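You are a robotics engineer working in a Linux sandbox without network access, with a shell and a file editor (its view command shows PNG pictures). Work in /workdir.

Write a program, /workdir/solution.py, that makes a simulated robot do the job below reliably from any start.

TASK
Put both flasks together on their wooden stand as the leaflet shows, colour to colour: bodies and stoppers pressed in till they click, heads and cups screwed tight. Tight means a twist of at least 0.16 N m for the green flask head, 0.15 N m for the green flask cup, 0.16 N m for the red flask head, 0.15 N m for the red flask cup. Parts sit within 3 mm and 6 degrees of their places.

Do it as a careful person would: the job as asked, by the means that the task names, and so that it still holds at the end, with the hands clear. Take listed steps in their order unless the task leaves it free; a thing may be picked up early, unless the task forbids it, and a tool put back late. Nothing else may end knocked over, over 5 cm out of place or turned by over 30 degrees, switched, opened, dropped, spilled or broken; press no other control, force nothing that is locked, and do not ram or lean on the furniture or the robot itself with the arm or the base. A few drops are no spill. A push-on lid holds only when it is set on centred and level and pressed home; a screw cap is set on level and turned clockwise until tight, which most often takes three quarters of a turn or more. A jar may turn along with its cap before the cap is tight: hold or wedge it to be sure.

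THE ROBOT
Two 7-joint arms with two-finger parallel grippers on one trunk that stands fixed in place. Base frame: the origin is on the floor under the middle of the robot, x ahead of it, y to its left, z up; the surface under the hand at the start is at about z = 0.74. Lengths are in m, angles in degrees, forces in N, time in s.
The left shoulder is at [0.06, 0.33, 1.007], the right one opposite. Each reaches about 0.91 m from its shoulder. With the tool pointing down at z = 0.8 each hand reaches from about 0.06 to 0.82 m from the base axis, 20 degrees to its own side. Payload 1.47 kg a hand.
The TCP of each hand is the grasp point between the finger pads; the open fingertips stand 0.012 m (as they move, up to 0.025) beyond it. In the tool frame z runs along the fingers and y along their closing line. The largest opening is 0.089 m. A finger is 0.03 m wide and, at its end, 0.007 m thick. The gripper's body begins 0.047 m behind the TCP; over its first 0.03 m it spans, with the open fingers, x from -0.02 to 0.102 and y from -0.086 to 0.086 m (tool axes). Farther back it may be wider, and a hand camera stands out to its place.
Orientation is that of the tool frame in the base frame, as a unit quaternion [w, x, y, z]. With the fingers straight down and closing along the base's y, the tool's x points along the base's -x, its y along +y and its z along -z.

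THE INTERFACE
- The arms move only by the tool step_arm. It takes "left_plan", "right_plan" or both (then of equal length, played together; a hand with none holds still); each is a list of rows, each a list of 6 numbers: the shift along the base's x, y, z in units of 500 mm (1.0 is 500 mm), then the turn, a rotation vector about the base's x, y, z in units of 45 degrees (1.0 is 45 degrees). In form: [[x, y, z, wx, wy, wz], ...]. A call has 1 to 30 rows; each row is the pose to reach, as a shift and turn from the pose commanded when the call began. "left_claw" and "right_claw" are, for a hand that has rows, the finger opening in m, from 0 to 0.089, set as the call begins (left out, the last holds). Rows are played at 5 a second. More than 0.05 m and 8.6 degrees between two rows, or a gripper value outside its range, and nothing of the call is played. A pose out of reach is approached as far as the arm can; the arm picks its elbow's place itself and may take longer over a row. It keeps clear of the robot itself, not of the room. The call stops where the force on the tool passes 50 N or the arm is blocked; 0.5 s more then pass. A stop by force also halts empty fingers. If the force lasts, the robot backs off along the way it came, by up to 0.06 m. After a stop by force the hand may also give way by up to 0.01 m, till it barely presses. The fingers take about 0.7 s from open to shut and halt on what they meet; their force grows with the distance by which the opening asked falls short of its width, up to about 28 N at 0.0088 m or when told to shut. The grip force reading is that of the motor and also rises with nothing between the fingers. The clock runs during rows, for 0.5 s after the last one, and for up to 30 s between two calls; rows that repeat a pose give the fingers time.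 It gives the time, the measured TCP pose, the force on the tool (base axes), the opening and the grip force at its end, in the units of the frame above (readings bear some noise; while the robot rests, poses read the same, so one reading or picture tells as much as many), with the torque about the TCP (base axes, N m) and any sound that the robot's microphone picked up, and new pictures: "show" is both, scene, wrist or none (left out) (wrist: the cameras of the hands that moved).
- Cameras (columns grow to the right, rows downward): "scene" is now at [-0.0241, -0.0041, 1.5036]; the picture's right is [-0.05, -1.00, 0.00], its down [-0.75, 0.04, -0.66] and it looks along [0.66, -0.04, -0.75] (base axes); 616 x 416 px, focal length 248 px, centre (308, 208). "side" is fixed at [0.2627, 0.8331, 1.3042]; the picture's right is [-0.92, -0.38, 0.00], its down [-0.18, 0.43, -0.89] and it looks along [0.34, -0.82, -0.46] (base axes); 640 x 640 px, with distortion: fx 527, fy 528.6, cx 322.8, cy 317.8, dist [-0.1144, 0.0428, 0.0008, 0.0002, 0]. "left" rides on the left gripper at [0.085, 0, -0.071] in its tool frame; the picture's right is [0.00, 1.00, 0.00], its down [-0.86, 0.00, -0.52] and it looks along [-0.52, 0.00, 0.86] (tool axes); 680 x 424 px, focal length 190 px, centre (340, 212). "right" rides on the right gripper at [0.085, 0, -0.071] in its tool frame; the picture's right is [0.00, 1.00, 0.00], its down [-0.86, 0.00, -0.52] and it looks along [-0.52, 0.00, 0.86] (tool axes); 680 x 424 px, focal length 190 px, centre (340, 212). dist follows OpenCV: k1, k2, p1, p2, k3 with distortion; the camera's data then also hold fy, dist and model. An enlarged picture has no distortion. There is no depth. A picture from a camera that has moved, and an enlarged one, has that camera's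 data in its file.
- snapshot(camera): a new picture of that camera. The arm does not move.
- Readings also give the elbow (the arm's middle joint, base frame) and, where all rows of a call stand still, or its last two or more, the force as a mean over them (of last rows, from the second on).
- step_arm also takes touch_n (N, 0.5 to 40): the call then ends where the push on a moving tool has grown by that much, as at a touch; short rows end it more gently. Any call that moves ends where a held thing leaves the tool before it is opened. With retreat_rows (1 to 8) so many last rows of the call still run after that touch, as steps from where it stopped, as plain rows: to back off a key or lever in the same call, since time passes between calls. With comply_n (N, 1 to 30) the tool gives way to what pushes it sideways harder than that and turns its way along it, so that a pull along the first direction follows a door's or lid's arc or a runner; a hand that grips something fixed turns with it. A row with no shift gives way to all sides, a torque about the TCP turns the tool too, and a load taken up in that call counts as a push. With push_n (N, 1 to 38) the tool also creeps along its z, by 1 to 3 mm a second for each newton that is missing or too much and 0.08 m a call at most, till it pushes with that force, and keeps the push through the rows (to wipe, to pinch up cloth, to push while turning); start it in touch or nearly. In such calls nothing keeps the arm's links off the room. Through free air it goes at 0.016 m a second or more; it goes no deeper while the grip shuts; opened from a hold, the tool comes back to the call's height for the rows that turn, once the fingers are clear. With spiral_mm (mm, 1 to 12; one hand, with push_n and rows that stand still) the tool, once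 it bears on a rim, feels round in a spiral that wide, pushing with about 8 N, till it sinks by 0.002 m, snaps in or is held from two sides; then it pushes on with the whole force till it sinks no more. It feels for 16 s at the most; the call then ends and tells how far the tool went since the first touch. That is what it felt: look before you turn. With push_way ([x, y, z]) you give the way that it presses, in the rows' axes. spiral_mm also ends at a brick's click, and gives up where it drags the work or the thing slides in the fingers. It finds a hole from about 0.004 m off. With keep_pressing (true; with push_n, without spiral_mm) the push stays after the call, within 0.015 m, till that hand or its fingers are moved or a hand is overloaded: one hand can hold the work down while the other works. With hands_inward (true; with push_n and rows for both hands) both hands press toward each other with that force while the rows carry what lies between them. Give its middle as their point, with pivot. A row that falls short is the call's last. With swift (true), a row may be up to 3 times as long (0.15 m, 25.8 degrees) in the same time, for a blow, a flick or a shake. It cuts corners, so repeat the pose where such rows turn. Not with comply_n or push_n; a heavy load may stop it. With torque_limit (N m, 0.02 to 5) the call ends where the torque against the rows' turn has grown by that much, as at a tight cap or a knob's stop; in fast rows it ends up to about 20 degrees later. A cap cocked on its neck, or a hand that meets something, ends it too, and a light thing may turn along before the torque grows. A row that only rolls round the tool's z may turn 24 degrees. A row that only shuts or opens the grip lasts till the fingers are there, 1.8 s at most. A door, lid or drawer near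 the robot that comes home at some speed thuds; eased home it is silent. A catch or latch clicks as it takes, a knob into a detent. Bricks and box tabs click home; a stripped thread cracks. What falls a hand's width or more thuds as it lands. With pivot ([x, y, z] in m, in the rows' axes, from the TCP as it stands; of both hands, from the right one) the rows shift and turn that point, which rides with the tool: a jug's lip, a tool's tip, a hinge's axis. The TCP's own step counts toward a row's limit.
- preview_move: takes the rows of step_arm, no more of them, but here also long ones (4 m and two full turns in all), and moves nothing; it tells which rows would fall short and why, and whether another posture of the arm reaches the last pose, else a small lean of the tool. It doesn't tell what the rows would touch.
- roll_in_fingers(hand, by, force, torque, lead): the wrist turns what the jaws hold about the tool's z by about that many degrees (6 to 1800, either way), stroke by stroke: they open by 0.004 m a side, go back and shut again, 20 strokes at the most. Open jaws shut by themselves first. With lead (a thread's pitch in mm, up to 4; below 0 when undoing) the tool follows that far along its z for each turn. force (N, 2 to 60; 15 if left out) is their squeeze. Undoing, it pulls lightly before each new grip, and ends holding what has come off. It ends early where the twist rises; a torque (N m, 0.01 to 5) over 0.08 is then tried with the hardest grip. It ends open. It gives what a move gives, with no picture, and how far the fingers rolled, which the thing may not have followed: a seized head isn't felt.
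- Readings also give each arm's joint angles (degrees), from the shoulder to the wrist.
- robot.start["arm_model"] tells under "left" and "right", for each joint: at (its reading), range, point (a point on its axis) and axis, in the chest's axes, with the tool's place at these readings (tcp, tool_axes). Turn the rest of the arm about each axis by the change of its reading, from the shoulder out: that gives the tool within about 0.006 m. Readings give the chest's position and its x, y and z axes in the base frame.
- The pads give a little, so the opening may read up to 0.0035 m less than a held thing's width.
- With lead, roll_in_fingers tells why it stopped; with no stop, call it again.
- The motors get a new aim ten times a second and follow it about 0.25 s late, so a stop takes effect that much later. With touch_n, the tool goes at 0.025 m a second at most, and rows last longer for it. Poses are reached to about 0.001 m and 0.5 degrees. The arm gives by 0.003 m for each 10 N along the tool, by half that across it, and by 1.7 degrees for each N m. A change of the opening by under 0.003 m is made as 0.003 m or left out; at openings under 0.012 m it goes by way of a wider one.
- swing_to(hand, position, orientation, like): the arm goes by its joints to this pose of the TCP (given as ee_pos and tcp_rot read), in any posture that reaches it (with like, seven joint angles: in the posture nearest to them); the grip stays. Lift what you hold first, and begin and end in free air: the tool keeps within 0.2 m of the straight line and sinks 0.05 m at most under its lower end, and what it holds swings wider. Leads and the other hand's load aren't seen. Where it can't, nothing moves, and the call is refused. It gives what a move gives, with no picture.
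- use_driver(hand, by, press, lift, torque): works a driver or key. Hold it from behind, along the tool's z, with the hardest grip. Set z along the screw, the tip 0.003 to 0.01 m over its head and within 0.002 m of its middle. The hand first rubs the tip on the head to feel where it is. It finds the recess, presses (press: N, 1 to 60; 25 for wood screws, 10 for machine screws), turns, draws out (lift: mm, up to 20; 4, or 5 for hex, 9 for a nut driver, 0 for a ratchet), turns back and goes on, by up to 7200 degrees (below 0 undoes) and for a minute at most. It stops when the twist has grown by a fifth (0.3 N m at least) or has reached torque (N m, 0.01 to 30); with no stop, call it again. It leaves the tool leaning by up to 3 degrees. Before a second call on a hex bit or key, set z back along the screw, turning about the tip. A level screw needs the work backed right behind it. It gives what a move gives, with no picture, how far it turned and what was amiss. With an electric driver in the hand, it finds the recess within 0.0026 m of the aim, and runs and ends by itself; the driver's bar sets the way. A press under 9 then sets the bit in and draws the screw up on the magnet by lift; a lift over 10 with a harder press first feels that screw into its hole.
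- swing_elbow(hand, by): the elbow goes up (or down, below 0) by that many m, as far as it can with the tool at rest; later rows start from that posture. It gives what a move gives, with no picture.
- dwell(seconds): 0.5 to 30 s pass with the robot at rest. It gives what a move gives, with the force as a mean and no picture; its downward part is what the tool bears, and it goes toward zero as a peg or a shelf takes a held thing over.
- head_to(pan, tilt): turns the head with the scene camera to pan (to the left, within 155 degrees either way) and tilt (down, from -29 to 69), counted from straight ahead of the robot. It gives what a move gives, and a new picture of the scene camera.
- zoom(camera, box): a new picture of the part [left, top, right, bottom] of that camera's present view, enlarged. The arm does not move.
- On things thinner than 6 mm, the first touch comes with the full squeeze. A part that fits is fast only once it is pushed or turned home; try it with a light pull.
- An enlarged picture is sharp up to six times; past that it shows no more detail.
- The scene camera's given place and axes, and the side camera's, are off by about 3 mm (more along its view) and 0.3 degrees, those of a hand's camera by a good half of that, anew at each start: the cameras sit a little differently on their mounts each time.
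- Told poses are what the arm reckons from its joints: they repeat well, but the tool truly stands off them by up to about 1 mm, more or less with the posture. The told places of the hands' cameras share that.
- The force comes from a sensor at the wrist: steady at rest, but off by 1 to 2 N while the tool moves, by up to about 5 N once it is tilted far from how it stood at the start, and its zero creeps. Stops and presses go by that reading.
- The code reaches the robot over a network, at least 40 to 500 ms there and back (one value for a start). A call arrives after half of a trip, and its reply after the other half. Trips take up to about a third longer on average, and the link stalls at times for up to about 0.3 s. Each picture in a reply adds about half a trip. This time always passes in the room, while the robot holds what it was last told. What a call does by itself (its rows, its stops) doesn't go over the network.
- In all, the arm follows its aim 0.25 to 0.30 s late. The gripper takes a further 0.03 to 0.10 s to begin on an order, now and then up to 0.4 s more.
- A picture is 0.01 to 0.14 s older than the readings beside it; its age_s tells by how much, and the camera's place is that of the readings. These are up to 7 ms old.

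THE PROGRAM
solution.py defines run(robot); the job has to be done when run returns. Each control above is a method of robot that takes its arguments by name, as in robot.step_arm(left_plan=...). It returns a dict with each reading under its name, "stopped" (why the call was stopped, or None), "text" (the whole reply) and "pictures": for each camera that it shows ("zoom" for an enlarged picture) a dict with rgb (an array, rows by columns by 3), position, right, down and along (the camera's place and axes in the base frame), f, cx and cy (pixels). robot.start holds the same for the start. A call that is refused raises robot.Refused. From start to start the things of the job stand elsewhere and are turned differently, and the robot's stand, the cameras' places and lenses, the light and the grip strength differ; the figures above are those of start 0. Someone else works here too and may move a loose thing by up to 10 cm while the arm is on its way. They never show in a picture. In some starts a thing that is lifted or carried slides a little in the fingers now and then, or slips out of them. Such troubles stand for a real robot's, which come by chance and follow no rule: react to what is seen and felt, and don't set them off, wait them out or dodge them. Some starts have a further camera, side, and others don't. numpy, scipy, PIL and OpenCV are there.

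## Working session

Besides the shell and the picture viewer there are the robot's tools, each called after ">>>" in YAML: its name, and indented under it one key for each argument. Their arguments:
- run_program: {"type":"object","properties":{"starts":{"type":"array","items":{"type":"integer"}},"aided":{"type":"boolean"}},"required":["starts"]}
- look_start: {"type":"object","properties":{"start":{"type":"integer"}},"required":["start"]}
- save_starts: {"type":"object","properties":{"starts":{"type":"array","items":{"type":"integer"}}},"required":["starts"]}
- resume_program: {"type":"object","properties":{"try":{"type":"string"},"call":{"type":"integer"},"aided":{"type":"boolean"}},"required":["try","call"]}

Start 0 reads:
t: 0.0
left_ee_pos: [0.4549, 0.0874, 1.0385]
left_tcp_rot: [0.0, -0.001, 1.0, 0.0]
left_ft_force: [0.0, 0.0, 0.0]
left_ft_torque: [0.0, 0.0, 0.0]
left_gripper_width: 0.089
left_finger_force: 0.0
left_joint angles: [28.7, -3.1, 2.8, 108.6, 0.1, 74.5, -148.5]
left_elbow: [0.0911, 0.31, 1.3019]
right_ee_pos: [0.4384, -0.3627, 1.0415]
right_tcp_rot: [0.001, 0.0, 1.0, 0.0]
right_ft_force: [0.0, 0.0, 0.0]
right_ft_torque: [0.0, 0.0, 0.0]
right_gripper_width: 0.089
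right_finger_force: 0.3
right_joint angles: [-70.2, -34.7, 50.4, 122.7, 26.4, 82.0, 150.7]
right_elbow: [0.0512, -0.1849, 1.2672]
chest position: [-0.0001, 0.0001, 1.0069]
chest axes: [[1.0, 0.0, 0.0], [0.0, 1.0, 0.0], [0.0, 0.0, 1.0]]
head pan, tilt: [-3.1, 48.9]
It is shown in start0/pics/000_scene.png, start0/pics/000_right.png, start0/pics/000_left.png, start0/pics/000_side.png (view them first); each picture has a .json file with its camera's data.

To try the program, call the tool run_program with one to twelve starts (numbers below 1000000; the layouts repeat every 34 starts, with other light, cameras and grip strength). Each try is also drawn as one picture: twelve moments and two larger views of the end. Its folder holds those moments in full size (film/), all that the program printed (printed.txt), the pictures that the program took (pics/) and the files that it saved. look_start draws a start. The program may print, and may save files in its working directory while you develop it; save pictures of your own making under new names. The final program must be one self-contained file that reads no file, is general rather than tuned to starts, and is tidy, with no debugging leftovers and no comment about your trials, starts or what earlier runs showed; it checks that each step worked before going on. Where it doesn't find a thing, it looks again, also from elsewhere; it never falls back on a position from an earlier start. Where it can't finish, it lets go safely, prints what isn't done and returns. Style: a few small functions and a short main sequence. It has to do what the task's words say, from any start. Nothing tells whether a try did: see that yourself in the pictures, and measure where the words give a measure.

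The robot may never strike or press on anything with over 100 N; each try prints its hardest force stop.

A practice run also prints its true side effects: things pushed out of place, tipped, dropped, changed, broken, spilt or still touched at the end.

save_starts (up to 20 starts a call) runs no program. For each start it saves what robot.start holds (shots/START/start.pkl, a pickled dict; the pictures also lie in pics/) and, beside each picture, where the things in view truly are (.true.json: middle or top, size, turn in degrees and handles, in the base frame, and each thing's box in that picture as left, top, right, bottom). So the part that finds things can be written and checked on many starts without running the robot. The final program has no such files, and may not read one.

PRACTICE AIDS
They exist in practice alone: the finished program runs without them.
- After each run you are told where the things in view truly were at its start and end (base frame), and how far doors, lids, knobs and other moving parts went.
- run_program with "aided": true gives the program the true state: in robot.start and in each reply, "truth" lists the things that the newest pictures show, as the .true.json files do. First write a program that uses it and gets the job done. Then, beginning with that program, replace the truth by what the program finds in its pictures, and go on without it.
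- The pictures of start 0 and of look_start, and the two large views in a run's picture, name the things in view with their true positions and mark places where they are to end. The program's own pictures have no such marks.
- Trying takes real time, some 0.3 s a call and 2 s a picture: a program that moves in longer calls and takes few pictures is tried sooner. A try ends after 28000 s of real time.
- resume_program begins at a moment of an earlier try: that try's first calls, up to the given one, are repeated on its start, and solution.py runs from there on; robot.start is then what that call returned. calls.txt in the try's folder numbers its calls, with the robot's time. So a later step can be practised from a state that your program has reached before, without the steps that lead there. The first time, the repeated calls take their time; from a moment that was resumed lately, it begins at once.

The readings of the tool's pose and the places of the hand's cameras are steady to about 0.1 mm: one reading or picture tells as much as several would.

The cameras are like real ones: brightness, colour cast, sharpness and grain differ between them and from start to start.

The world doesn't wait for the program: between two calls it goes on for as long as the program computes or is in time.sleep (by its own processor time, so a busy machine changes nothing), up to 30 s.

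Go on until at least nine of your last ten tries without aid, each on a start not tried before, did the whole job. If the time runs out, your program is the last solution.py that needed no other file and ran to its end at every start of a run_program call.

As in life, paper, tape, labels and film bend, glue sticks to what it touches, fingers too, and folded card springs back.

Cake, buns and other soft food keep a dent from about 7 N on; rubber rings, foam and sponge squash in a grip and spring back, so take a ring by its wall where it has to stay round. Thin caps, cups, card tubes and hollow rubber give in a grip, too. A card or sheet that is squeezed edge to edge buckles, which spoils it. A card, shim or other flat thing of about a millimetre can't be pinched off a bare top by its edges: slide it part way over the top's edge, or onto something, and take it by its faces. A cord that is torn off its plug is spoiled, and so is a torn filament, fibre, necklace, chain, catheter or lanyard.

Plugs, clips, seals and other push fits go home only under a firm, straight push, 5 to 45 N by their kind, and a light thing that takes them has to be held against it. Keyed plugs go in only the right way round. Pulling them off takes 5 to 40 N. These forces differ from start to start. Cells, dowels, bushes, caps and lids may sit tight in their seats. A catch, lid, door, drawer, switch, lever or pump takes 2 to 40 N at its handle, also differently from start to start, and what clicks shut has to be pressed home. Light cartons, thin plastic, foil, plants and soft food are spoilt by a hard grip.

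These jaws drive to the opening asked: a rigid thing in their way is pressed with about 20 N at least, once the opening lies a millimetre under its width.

```bash
cd /workdir; ls -laR . | head -60; cat start0/pics/*.json; nproc; free -g; python3 -c "import sys, numpy, scipy, cv2, PIL; print(sys.version, numpy.__version__, scipy.__version__, cv2.__version__, PIL.__version__)"
```

```text
.:
total 16
drwxr-xr-x  4 agent agent 4096 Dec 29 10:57 .
drwxr-xr-x 22 root  root  4096 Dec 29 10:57 ..
drwxr-xr-x  2 agent agent 4096 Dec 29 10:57 pics
drwxr-xr-x  3 agent agent 4096 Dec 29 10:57 start0

./pics:
total 8
drwxr-xr-x 2 agent agent 4096 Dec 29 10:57 .
drwxr-xr-x 4 agent agent 4096 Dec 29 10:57 ..

./start0:
total 12
drwxr-xr-x 3 agent agent 4096 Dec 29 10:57 .
drwxr-xr-x 4 agent agent 4096 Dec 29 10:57 ..
drwxr-xr-x 2 agent agent 4096 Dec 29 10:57 pics

./start0/pics:
total 1632
drwxr-xr-x 2 agent agent   4096 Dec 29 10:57 .
drwxr-xr-x 3 agent agent   4096 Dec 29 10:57 ..
-rw-r--r-- 1 agent agent    193 Jan  1  1970 000_left.json
-rw-r--r-- 1 agent agent 400298 Jan  1  1970 000_left.png
-rw-r--r-- 1 agent agent    193 Jan  1  1970 000_right.json
-rw-r--r-- 1 agent agent 350413 Jan  1  1970 000_right.png
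-rw-r--r-- 1 agent agent    200 Jan  1  1970 000_scene.json
-rw-r--r-- 1 agent agent 353616 Jan  1  1970 000_scene.png
-rw-r--r-- 1 agent agent    276 Jan  1  1970 000_side.json
-rw-r--r-- 1 agent agent 532664 Jan  1  1970 000_side.png
{"position": [0.3698, 0.0872, 1.1089], "right": [-0.0016, 1.0, 0.0013], "down": [0.8557, 0.0008, 0.5175], "along": [0.5175, 0.002, -0.8557], "f": 189.5, "cx": 340.0, "cy": 212.0, "age_s": 0.02}{"position": [0.3523, -0.3613, 1.1132], "right": [-0.0004, 1.0, 0.0006], "down": [0.8551, 0.0, 0.5183], "along": [0.5183, 0.0008, -0.8551], "f": 189.5, "cx": 340.0, "cy": 212.0, "age_s": 0.042}{"position": [-0.0241, -0.0041, 1.5036], "right": [-0.0533, -0.9986, 0.0], "down": [-0.7527, 0.0402, -0.6572], "along": [0.6562, -0.035, -0.7538], "f": 247.7, "cx": 308.0, "cy": 208.0, "age_s": 0.041}{"position": [0.2627, 0.8331, 1.3042], "right": [-0.923, -0.3847, 0.0], "down": [-0.1783, 0.4278, -0.8861], "along": [0.3409, -0.8179, -0.4634], "f": 527.0, "cx": 322.8, "cy": 317.8, "fy": 528.6, "dist": [-0.1144, 0.0428, 0.0008, 0.0002, 0], "model": "radial", "age_s": 0.111}2
               total        used        free      shared  buff/cache   available
Mem:               3           0           3           0           0           3
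Swap:              0           0           0
3.13.15 (main, Aug  5 2026, 12:25:43) [GCC 15.3.0] 2.3.5 1.16.1 4.12.0 12.3.0
```

View /workdir/start0/pics/000_scene.png

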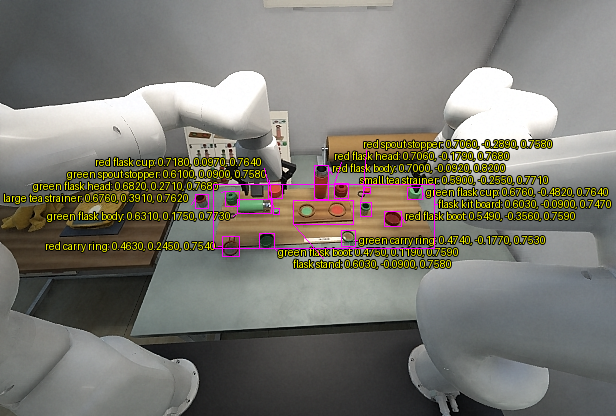

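View /workdir/start0/pics/000_right.png

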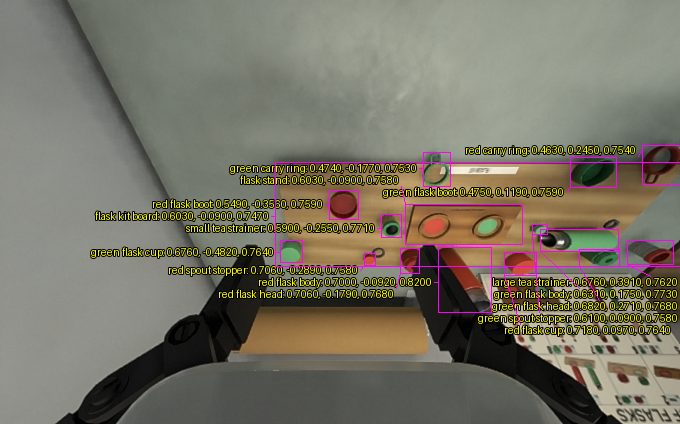

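View /workdir/start0/pics/000_left.png

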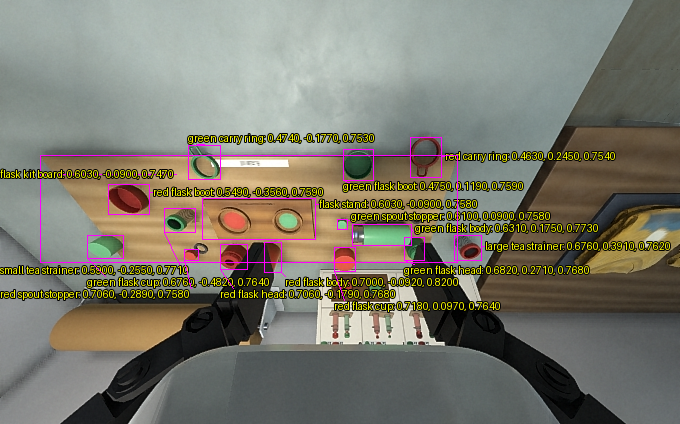

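View /workdir/start0/pics/000_side.png

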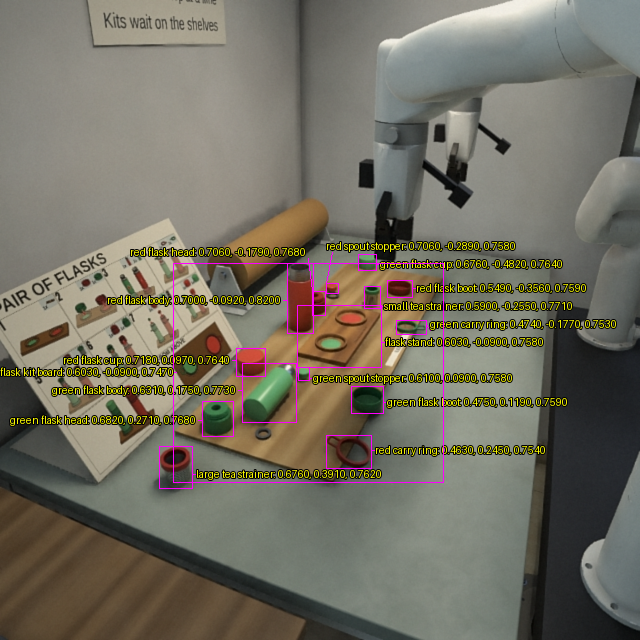

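>>> save_starts:
  starts: [0,1,2,3,4,5,6,7,8,9,10,11,12,13,14,15,16,17,18,19]

```text
shots/0: start.pkl, pics/000_scene.true.json, pics/000_right.true.json, pics/000_left.true.json, pics/000_side.true.json
shots/1: start.pkl, pics/000_scene.true.json, pics/000_right.true.json, pics/000_left.true.json, pics/000_side.true.json
shots/2: start.pkl, pics/000_scene.true.json, pics/000_right.true.json, pics/000_left.true.json, pics/000_side.true.json
shots/3: start.pkl, pics/000_scene.true.json, pics/000_right.true.json, pics/000_left.true.json, pics/000_side.true.json
shots/4: start.pkl, pics/000_scene.true.json, pics/000_right.true.json, pics/000_left.true.json, pics/000_side.true.json
shots/5: start.pkl, pics/000_scene.true.json, pics/000_right.true.json, pics/000_left.true.json, pics/000_side.true.json
shots/6: start.pkl, pics/000_scene.true.json, pics/000_right.true.json, pics/000_left.true.json, pics/000_side.true.json
shots/7: start.pkl, pics/000_scene.true.json, pics/000_right.true.json, pics/000_left.true.json, pics/000_side.true.json
shots/8: start.pkl, pics/000_scene.true.json, pics/000_right.true.json, pics/000_left.true.json, pics/000_side.true.json
shots/9: start.pkl, pics/000_scene.true.json, pics/000_right.true.json, pics/000_left.true.json, pics/000_side.true.json
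shots/10: start.pkl, pics/000_scene.true.json, pics/000_right.true.json, pics/000_left.true.json, pics/000_side.true.json
shots/11: start.pkl, pics/000_scene.true.json, pics/000_right.true.json, pics/000_left.true.json, pics/000_side.true.json
shots/12: start.pkl, pics/000_scene.true.json, pics/000_right.true.json, pics/000_left.true.json, pics/000_side.true.json
shots/13: start.pkl, pics/000_scene.true.json, pics/000_right.true.json, pics/000_left.true.json, pics/000_side.true.json
shots/14: start.pkl, pics/000_scene.true.json, pics/000_right.true.json, pics/000_left.true.json, pics/000_side.true.json
shots/15: start.pkl, pics/000_scene.true.json, pics/000_right.true.json, pics/000_left.true.json, pics/000_side.true.json
shots/16: start.pkl, pics/000_scene.true.json, pics/000_right.true.json, pics/000_left.true.json, pics/000_side.true.json
shots/17: start.pkl, pics/000_scene.true.json, pics/000_right.true.json, pics/000_left.true.json, pics/000_side.true.json
shots/18: start.pkl, pics/000_scene.true.json, pics/000_right.true.json, pics/000_left.true.json, pics/000_side.true.json
shots/19: start.pkl, pics/000_scene.true.json, pics/000_right.true.json, pics/000_left.true.json, pics/000_side.true.json
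```

>>> look_start:
  start: 1

```text
t: 0.0
left_ee_pos: [0.3671, 0.1349, 1.0932]
left_tcp_rot: [0.0, -0.002, 1.0, -0.001]
left_ft_force: [0.0, 0.0, 0.0]
left_ft_torque: [0.0, 0.0, 0.0]
left_gripper_width: 0.0889
left_finger_force: 0.0
left_joint angles: [61.1, -24.2, -22.4, 117.7, -8.9, 84.8, -138.5]
left_elbow: [0.0409, 0.4061, 1.2939]
right_ee_pos: [0.4179, -0.1987, 1.0252]
right_tcp_rot: [0.0, -0.001, 1.0, 0.0]
right_ft_force: [0.0, 0.0, 0.0]
right_ft_torque: [0.0, 0.0, 0.0]
right_gripper_width: 0.0889
right_finger_force: 0.1
right_joint angles: [80.2, -31.2, -48.6, 125.2, -23.4, 77.7, -138.7]
right_elbow: [0.0779, -0.4571, 1.2761]
chest position: [0.0002, 0.0001, 1.0069]
chest axes: [[1.0, 0.0004, 0.0], [-0.0004, 1.0, 0.0], [0.0, 0.0, 1.0]]
head pan, tilt: [5.7, 54.9]
pictures: runs/002_start1/pics/000_scene.png, runs/002_start1/pics/000_right.png, runs/002_start1/pics/000_left.png, runs/002_start1/pics/000_side.png
```

>>> save_starts:
  starts: [20,21,22,23,24,25,26,27,28,29,30,31,32,33]

```text
shots/20: start.pkl, pics/000_scene.true.json, pics/000_right.true.json, pics/000_left.true.json, pics/000_side.true.json
shots/21: start.pkl, pics/000_scene.true.json, pics/000_right.true.json, pics/000_left.true.json, pics/000_side.true.json
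shots/22: start.pkl, pics/000_scene.true.json, pics/000_right.true.json, pics/000_left.true.json, pics/000_side.true.json
shots/23: start.pkl, pics/000_scene.true.json, pics/000_right.true.json, pics/000_left.true.json, pics/000_side.true.json
shots/24: start.pkl, pics/000_scene.true.json, pics/000_right.true.json, pics/000_left.true.json, pics/000_side.true.json
shots/25: start.pkl, pics/000_scene.true.json, pics/000_right.true.json, pics/000_left.true.json, pics/000_side.true.json
shots/26: start.pkl, pics/000_scene.true.json, pics/000_right.true.json, pics/000_left.true.json, pics/000_side.true.json
shots/27: start.pkl, pics/000_scene.true.json, pics/000_right.true.json, pics/000_left.true.json, pics/000_side.true.json
shots/28: start.pkl, pics/000_scene.true.json, pics/000_right.true.json, pics/000_left.true.json, pics/000_side.true.json
shots/29: start.pkl, pics/000_scene.true.json, pics/000_right.true.json, pics/000_left.true.json, pics/000_side.true.json
shots/30: start.pkl, pics/000_scene.true.json, pics/000_right.true.json, pics/000_left.true.json, pics/000_side.true.json
shots/31: start.pkl, pics/000_scene.true.json, pics/000_right.true.json, pics/000_left.true.json, pics/000_side.true.json
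shots/32: start.pkl, pics/000_scene.true.json, pics/000_right.true.json, pics/000_left.true.json, pics/000_side.true.json
shots/33: start.pkl, pics/000_scene.true.json, pics/000_right.true.json, pics/000_left.true.json, pics/000_side.true.json
```

```bash
cd /workdir; ls shots/0 shots/0/pics; cat shots/0/pics/000_scene.true.json; echo; python3 -c "
import pickle
d=pickle.load(open('shots/0/start.pkl','rb'))
for k,v in d.items():
    if k=='pictures':
        for c,p in v.items(): print(c,{a:(b if a!='rgb' else b.shape) for a,b in p.items()})
    else: print(k,repr(v))
"
```

```text
shots/0:
pics
start.pkl

shots/0/pics:
000_left.json
000_left.png
000_left.true.json
000_right.json
000_right.png
000_right.true.json
000_scene.json
000_scene.png
000_scene.true.json
000_side.json
000_side.png
000_side.true.json
{"time_s": 0.0, "things": [{"name": "green flask boot", "centre": [0.475, 0.119, 0.759], "size": [0.054, 0.054, 0.02], "yaw": -178.0, "tilt": 0, "foot_top_z": [0.749, 0.769], "box": [259, 233, 274, 248]}, {"name": "green carry ring", "centre": [0.474, -0.177, 0.753], "size": [0.065, 0.048, 0.009], "yaw": -163.0, "tilt": 0, "foot_top_z": [0.749, 0.758], "box": [341, 230, 355, 246]}, {"name": "small tea strainer", "centre": [0.59, -0.255, 0.771], "size": [0.037, 0.037, 0.044], "yaw": -94.0, "tilt": 0, "foot_top_z": [0.749, 0.793], "box": [360, 202, 371, 216]}, {"name": "red flask boot", "centre": [0.549, -0.356, 0.759], "size": [0.06, 0.06, 0.02], "yaw": -126.0, "tilt": 0, "foot_top_z": [0.749, 0.769], "box": [384, 211, 401, 226]}, {"name": "red carry ring", "centre": [0.463, 0.245, 0.754], "size": [0.071, 0.054, 0.009], "yaw": -3.0, "tilt": 15, "foot_top_z": [0.74, 0.768], "box": [222, 236, 239, 256]}, {"name": "large tea strainer", "centre": [0.676, 0.391, 0.762], "size":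 [0.043, 0.043, 0.044], "yaw": -140.0, "tilt": 0, "foot_top_z": [0.74, 0.784], "box": [195, 194, 208, 208]}, {"name": "green flask body", "centre": [0.631, 0.175, 0.773], "size": [0.048, 0.048, 0.124], "yaw": -76.0, "tilt": 90, "foot_top_z": [0.749, 0.797], "box": [237, 199, 271, 213]}, {"name": "green flask head", "centre": [0.682, 0.271, 0.768], "size": [0.048, 0.048, 0.038], "yaw": -123.0, "tilt": 0, "foot_top_z": [0.749, 0.787], "box": [225, 191, 239, 206]}, {"name": "green spout stopper", "centre": [0.61, 0.09, 0.758], "size": [0.022, 0.021, 0.018], "yaw": 104.0, "tilt": 0, "foot_top_z": [0.749, 0.767], "box": [273, 208, 279, 214]}, {"name": "green flask cup", "centre": [0.676, -0.482, 0.764], "size": [0.048, 0.048, 0.03], "yaw": 57.0, "tilt": 0, "foot_top_z": [0.749, 0.779], "box": [407, 187, 422, 199]}, {"name": "red flask body", "centre": [0.7, -0.092, 0.82], "size": [0.054, 0.054, 0.142], "yaw": -4.0, "tilt": 0, "foot_top_z": [0.749, 0.891], "box": [314, 165, 328, 199]}, {"name": "red flask head", "centre": [0.706, -0.179, 0.768], "size": [0.054, 0.054, 0.038], "yaw": -25.0, "tilt": 0, "foot_top_z": [0.749, 0.787], "box": [334, 183, 348, 198]}, {"name": "red spout stopper", "centre": [0.706, -0.289, 0.758], "size": [0.028, 0.027, 0.018], "yaw": 31.0, "tilt": 0, "foot_top_z": [0.749, 0.767], "box": [363, 187, 370, 193]}, {"name": "red flask cup", "centre": [0.718, 0.097, 0.764], "size": [0.054, 0.054, 0.03], "yaw": 119.0, "tilt": 0, "foot_top_z": [0.749, 0.779], "box": [268, 184, 282, 198]}, {"name": "flask stand", "centre": [0.603, -0.09, 0.758], "size": [0.23, 0.104, 0.019], "yaw": -90.0, "tilt": 0, "foot_top_z": [0.749, 0.768], "box": [293, 200, 353, 224]}, {"name": "flask kit board", "centre": [0.603, -0.09, 0.747], "size": [0.8, 0.28, 0.014], "yaw": -90.0, "tilt":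 0, "foot_top_z": [0.74, 0.754], "box": [213, 184, 434, 248]}]}
stopped None
text 't: 0.0\nleft_ee_pos: [0.4549, 0.0874, 1.0385]\nleft_tcp_rot: [0.0, -0.001, 1.0, 0.0]\nleft_ft_force: [0.0, 0.0, 0.0]\nleft_ft_torque: [0.0, 0.0, 0.0]\nleft_gripper_width: 0.089\nleft_finger_force: 0.0\nleft_joint angles: [28.7, -3.1, 2.8, 108.6, 0.1, 74.5, -148.5]\nleft_elbow: [0.0911, 0.31, 1.3019]\nright_ee_pos: [0.4384, -0.3627, 1.0415]\nright_tcp_rot: [0.001, 0.0, 1.0, 0.0]\nright_ft_force: [0.0, 0.0, 0.0]\nright_ft_torque: [0.0, 0.0, 0.0]\nright_gripper_width: 0.089\nright_finger_force: 0.3\nright_joint angles: [-70.2, -34.7, 50.4, 122.7, 26.4, 82.0, 150.7]\nright_elbow: [0.0512, -0.1849, 1.2672]\nchest position: [-0.0001, 0.0001, 1.0069]\nchest axes: [[1.0, 0.0, 0.0], [0.0, 1.0, 0.0], [0.0, 0.0, 1.0]]\nhead pan, tilt: [-3.1, 48.9]'
t 0.0
left_ee_pos [0.4549, 0.0874, 1.0385]
left_tcp_rot [0.0, -0.001, 1.0, 0.0]
left_ft_force [0.0, 0.0, 0.0]
left_ft_torque [0.0, 0.0, 0.0]
left_gripper_width 0.089
left_finger_force 0.0
left_joint angles [28.7, -3.1, 2.8, 108.6, 0.1, 74.5, -148.5]
left_elbow [0.0911, 0.31, 1.3019]
right_ee_pos [0.4384, -0.3627, 1.0415]
right_tcp_rot [0.001, 0.0, 1.0, 0.0]
right_ft_force [0.0, 0.0, 0.0]
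right_ft_torque [0.0, 0.0, 0.0]
right_gripper_width 0.089
right_finger_force 0.3
right_joint angles [-70.2, -34.7, 50.4, 122.7, 26.4, 82.0, 150.7]
right_elbow [0.0512, -0.1849, 1.2672]
chest position [-0.0001, 0.0001, 1.0069]
chest axes [[1.0, 0.0, 0.0], [0.0, 1.0, 0.0], [0.0, 0.0, 1.0]]
head pan, tilt [-3.1, 48.9]
scene {'position': array([-0.0241, -0.0041,  1.5036]), 'right': array([-0.0533, -0.9986,  0.    ]), 'down': array([-0.7527,  0.0402, -0.6572]), 'along': array([ 0.6562, -0.035 , -0.7538]), 'f': 247.7, 'cx': 308.0, 'cy': 208.0, 'age_s': 0.041, 'rgb': (416, 616, 3)}
right {'position': array([ 0.3523, -0.3613,  1.1132]), 'right': array([-4.e-04,  1.e+00,  6.e-04]), 'down': array([0.8551, 0.    , 0.5183]), 'along': array([ 5.183e-01,  8.000e-04, -8.551e-01]), 'f': 189.5, 'cx': 340.0, 'cy': 212.0, 'age_s': 0.042, 'rgb': (424, 680, 3)}
left {'position': array([0.3698, 0.0872, 1.1089]), 'right': array([-0.0016,  1.    ,  0.0013]), 'down': array([8.557e-01, 8.000e-04, 5.175e-01]), 'along': array([ 0.5175,  0.002 , -0.8557]), 'f': 189.5, 'cx': 340.0, 'cy': 212.0, 'age_s': 0.02, 'rgb': (424, 680, 3)}
side {'position': array([0.2627, 0.8331, 1.3042]), 'right': array([-0.923 , -0.3847,  0.    ]), 'down': array([-0.1783,  0.4278, -0.8861]), 'along': array([ 0.3409, -0.8179, -0.4634]), 'f': 527.0, 'cx': 322.8, 'cy': 317.8, 'fy': 528.6, 'dist': array([-0.1144,  0.0428,  0.0008,  0.0002,  0.    ]), 'model': 'radial', 'age_s': 0.111, 'rgb': (640, 640, 3)}
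arm_model {'left': {'at': [28.74, -3.09, 2.77, 108.65, 0.12, 74.47, -148.46], 'range': [[-175.0, 175.0], [-116.0, 118.0], [-175.0, 175.0], [-3.0, 181.0], [-175.0, 175.0], [-95.0, 178.0], [-175.0, 175.0]], 'point': [[0.06, 0.33, 0.0], [0.06, 0.33, 0.0], [0.0461, 0.3376, 0.2926], [0.0908, 0.3102, 0.2954], [0.3899, 0.1269, 0.2782], [0.3899, 0.1269, 0.2782], [0.4547, 0.0873, 0.1812]], 'axis': [[0.0, 0.0, -1.0], [0.4809, 0.8768, 0.0], [0.0473, -0.0259, -0.9985], [0.5226, 0.8525, 0.0026], [-0.8217, 0.5029, 0.2682], [0.5222, 0.8528, 0.0006], [0.0001, -0.0007, 1.0]], 'slides': [False, False, False, False, False, False, False], 'tcp': [0.4547, 0.0874, 0.0314], 'tool_axes': [[-1.0, -0.0011, 0.0001], [-0.0011, 1.0, 0.0007], [-0.0001, 0.0007, -1.0]]}, 'right': {'at': [-70.16, -34.75, 50.4, 122.74, 26.36, 81.97, 150.72], 'range': [[-175.0, 175.0], [-116.0, 118.0], [-175.0, 175.0], [-3.0, 181.0], [-175.0, 175.0], [-95.0, 178.0], [-175.0, 175.0]], 'point': [[0.06, -0.33, 0.0], [0.06, -0.33, 0.0], [0.0033, -0.1729, 0.2407], [0.0507, -0.185, 0.2598], [0.3718, -0.3257, 0.2811], [0.3718, -0.3257, 0.2811], [0.4382, -0.3629, 0.1841]], 'axis': [[0.0, 0.0, 1.0], [0.9407, 0.3393, 0.0], [-0.1934, 0.5362, 0.8217], [0.3847, 0.8119, -0.4392], [0.8638, -0.4844, -0.1388], [0.4892, 0.8722, 0.0005], [0.0009, 0.0001, -1.0]], 'slides': [False, False, False, False, False, False, False], 'tcp': [0.4383, -0.3628, 0.0343], 'tool_axes': [[-1.0, 0.0002, -0.0009], [0.0002, 1.0, 0.0001], [0.0009, 0.0001, -1.0]]}}
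```

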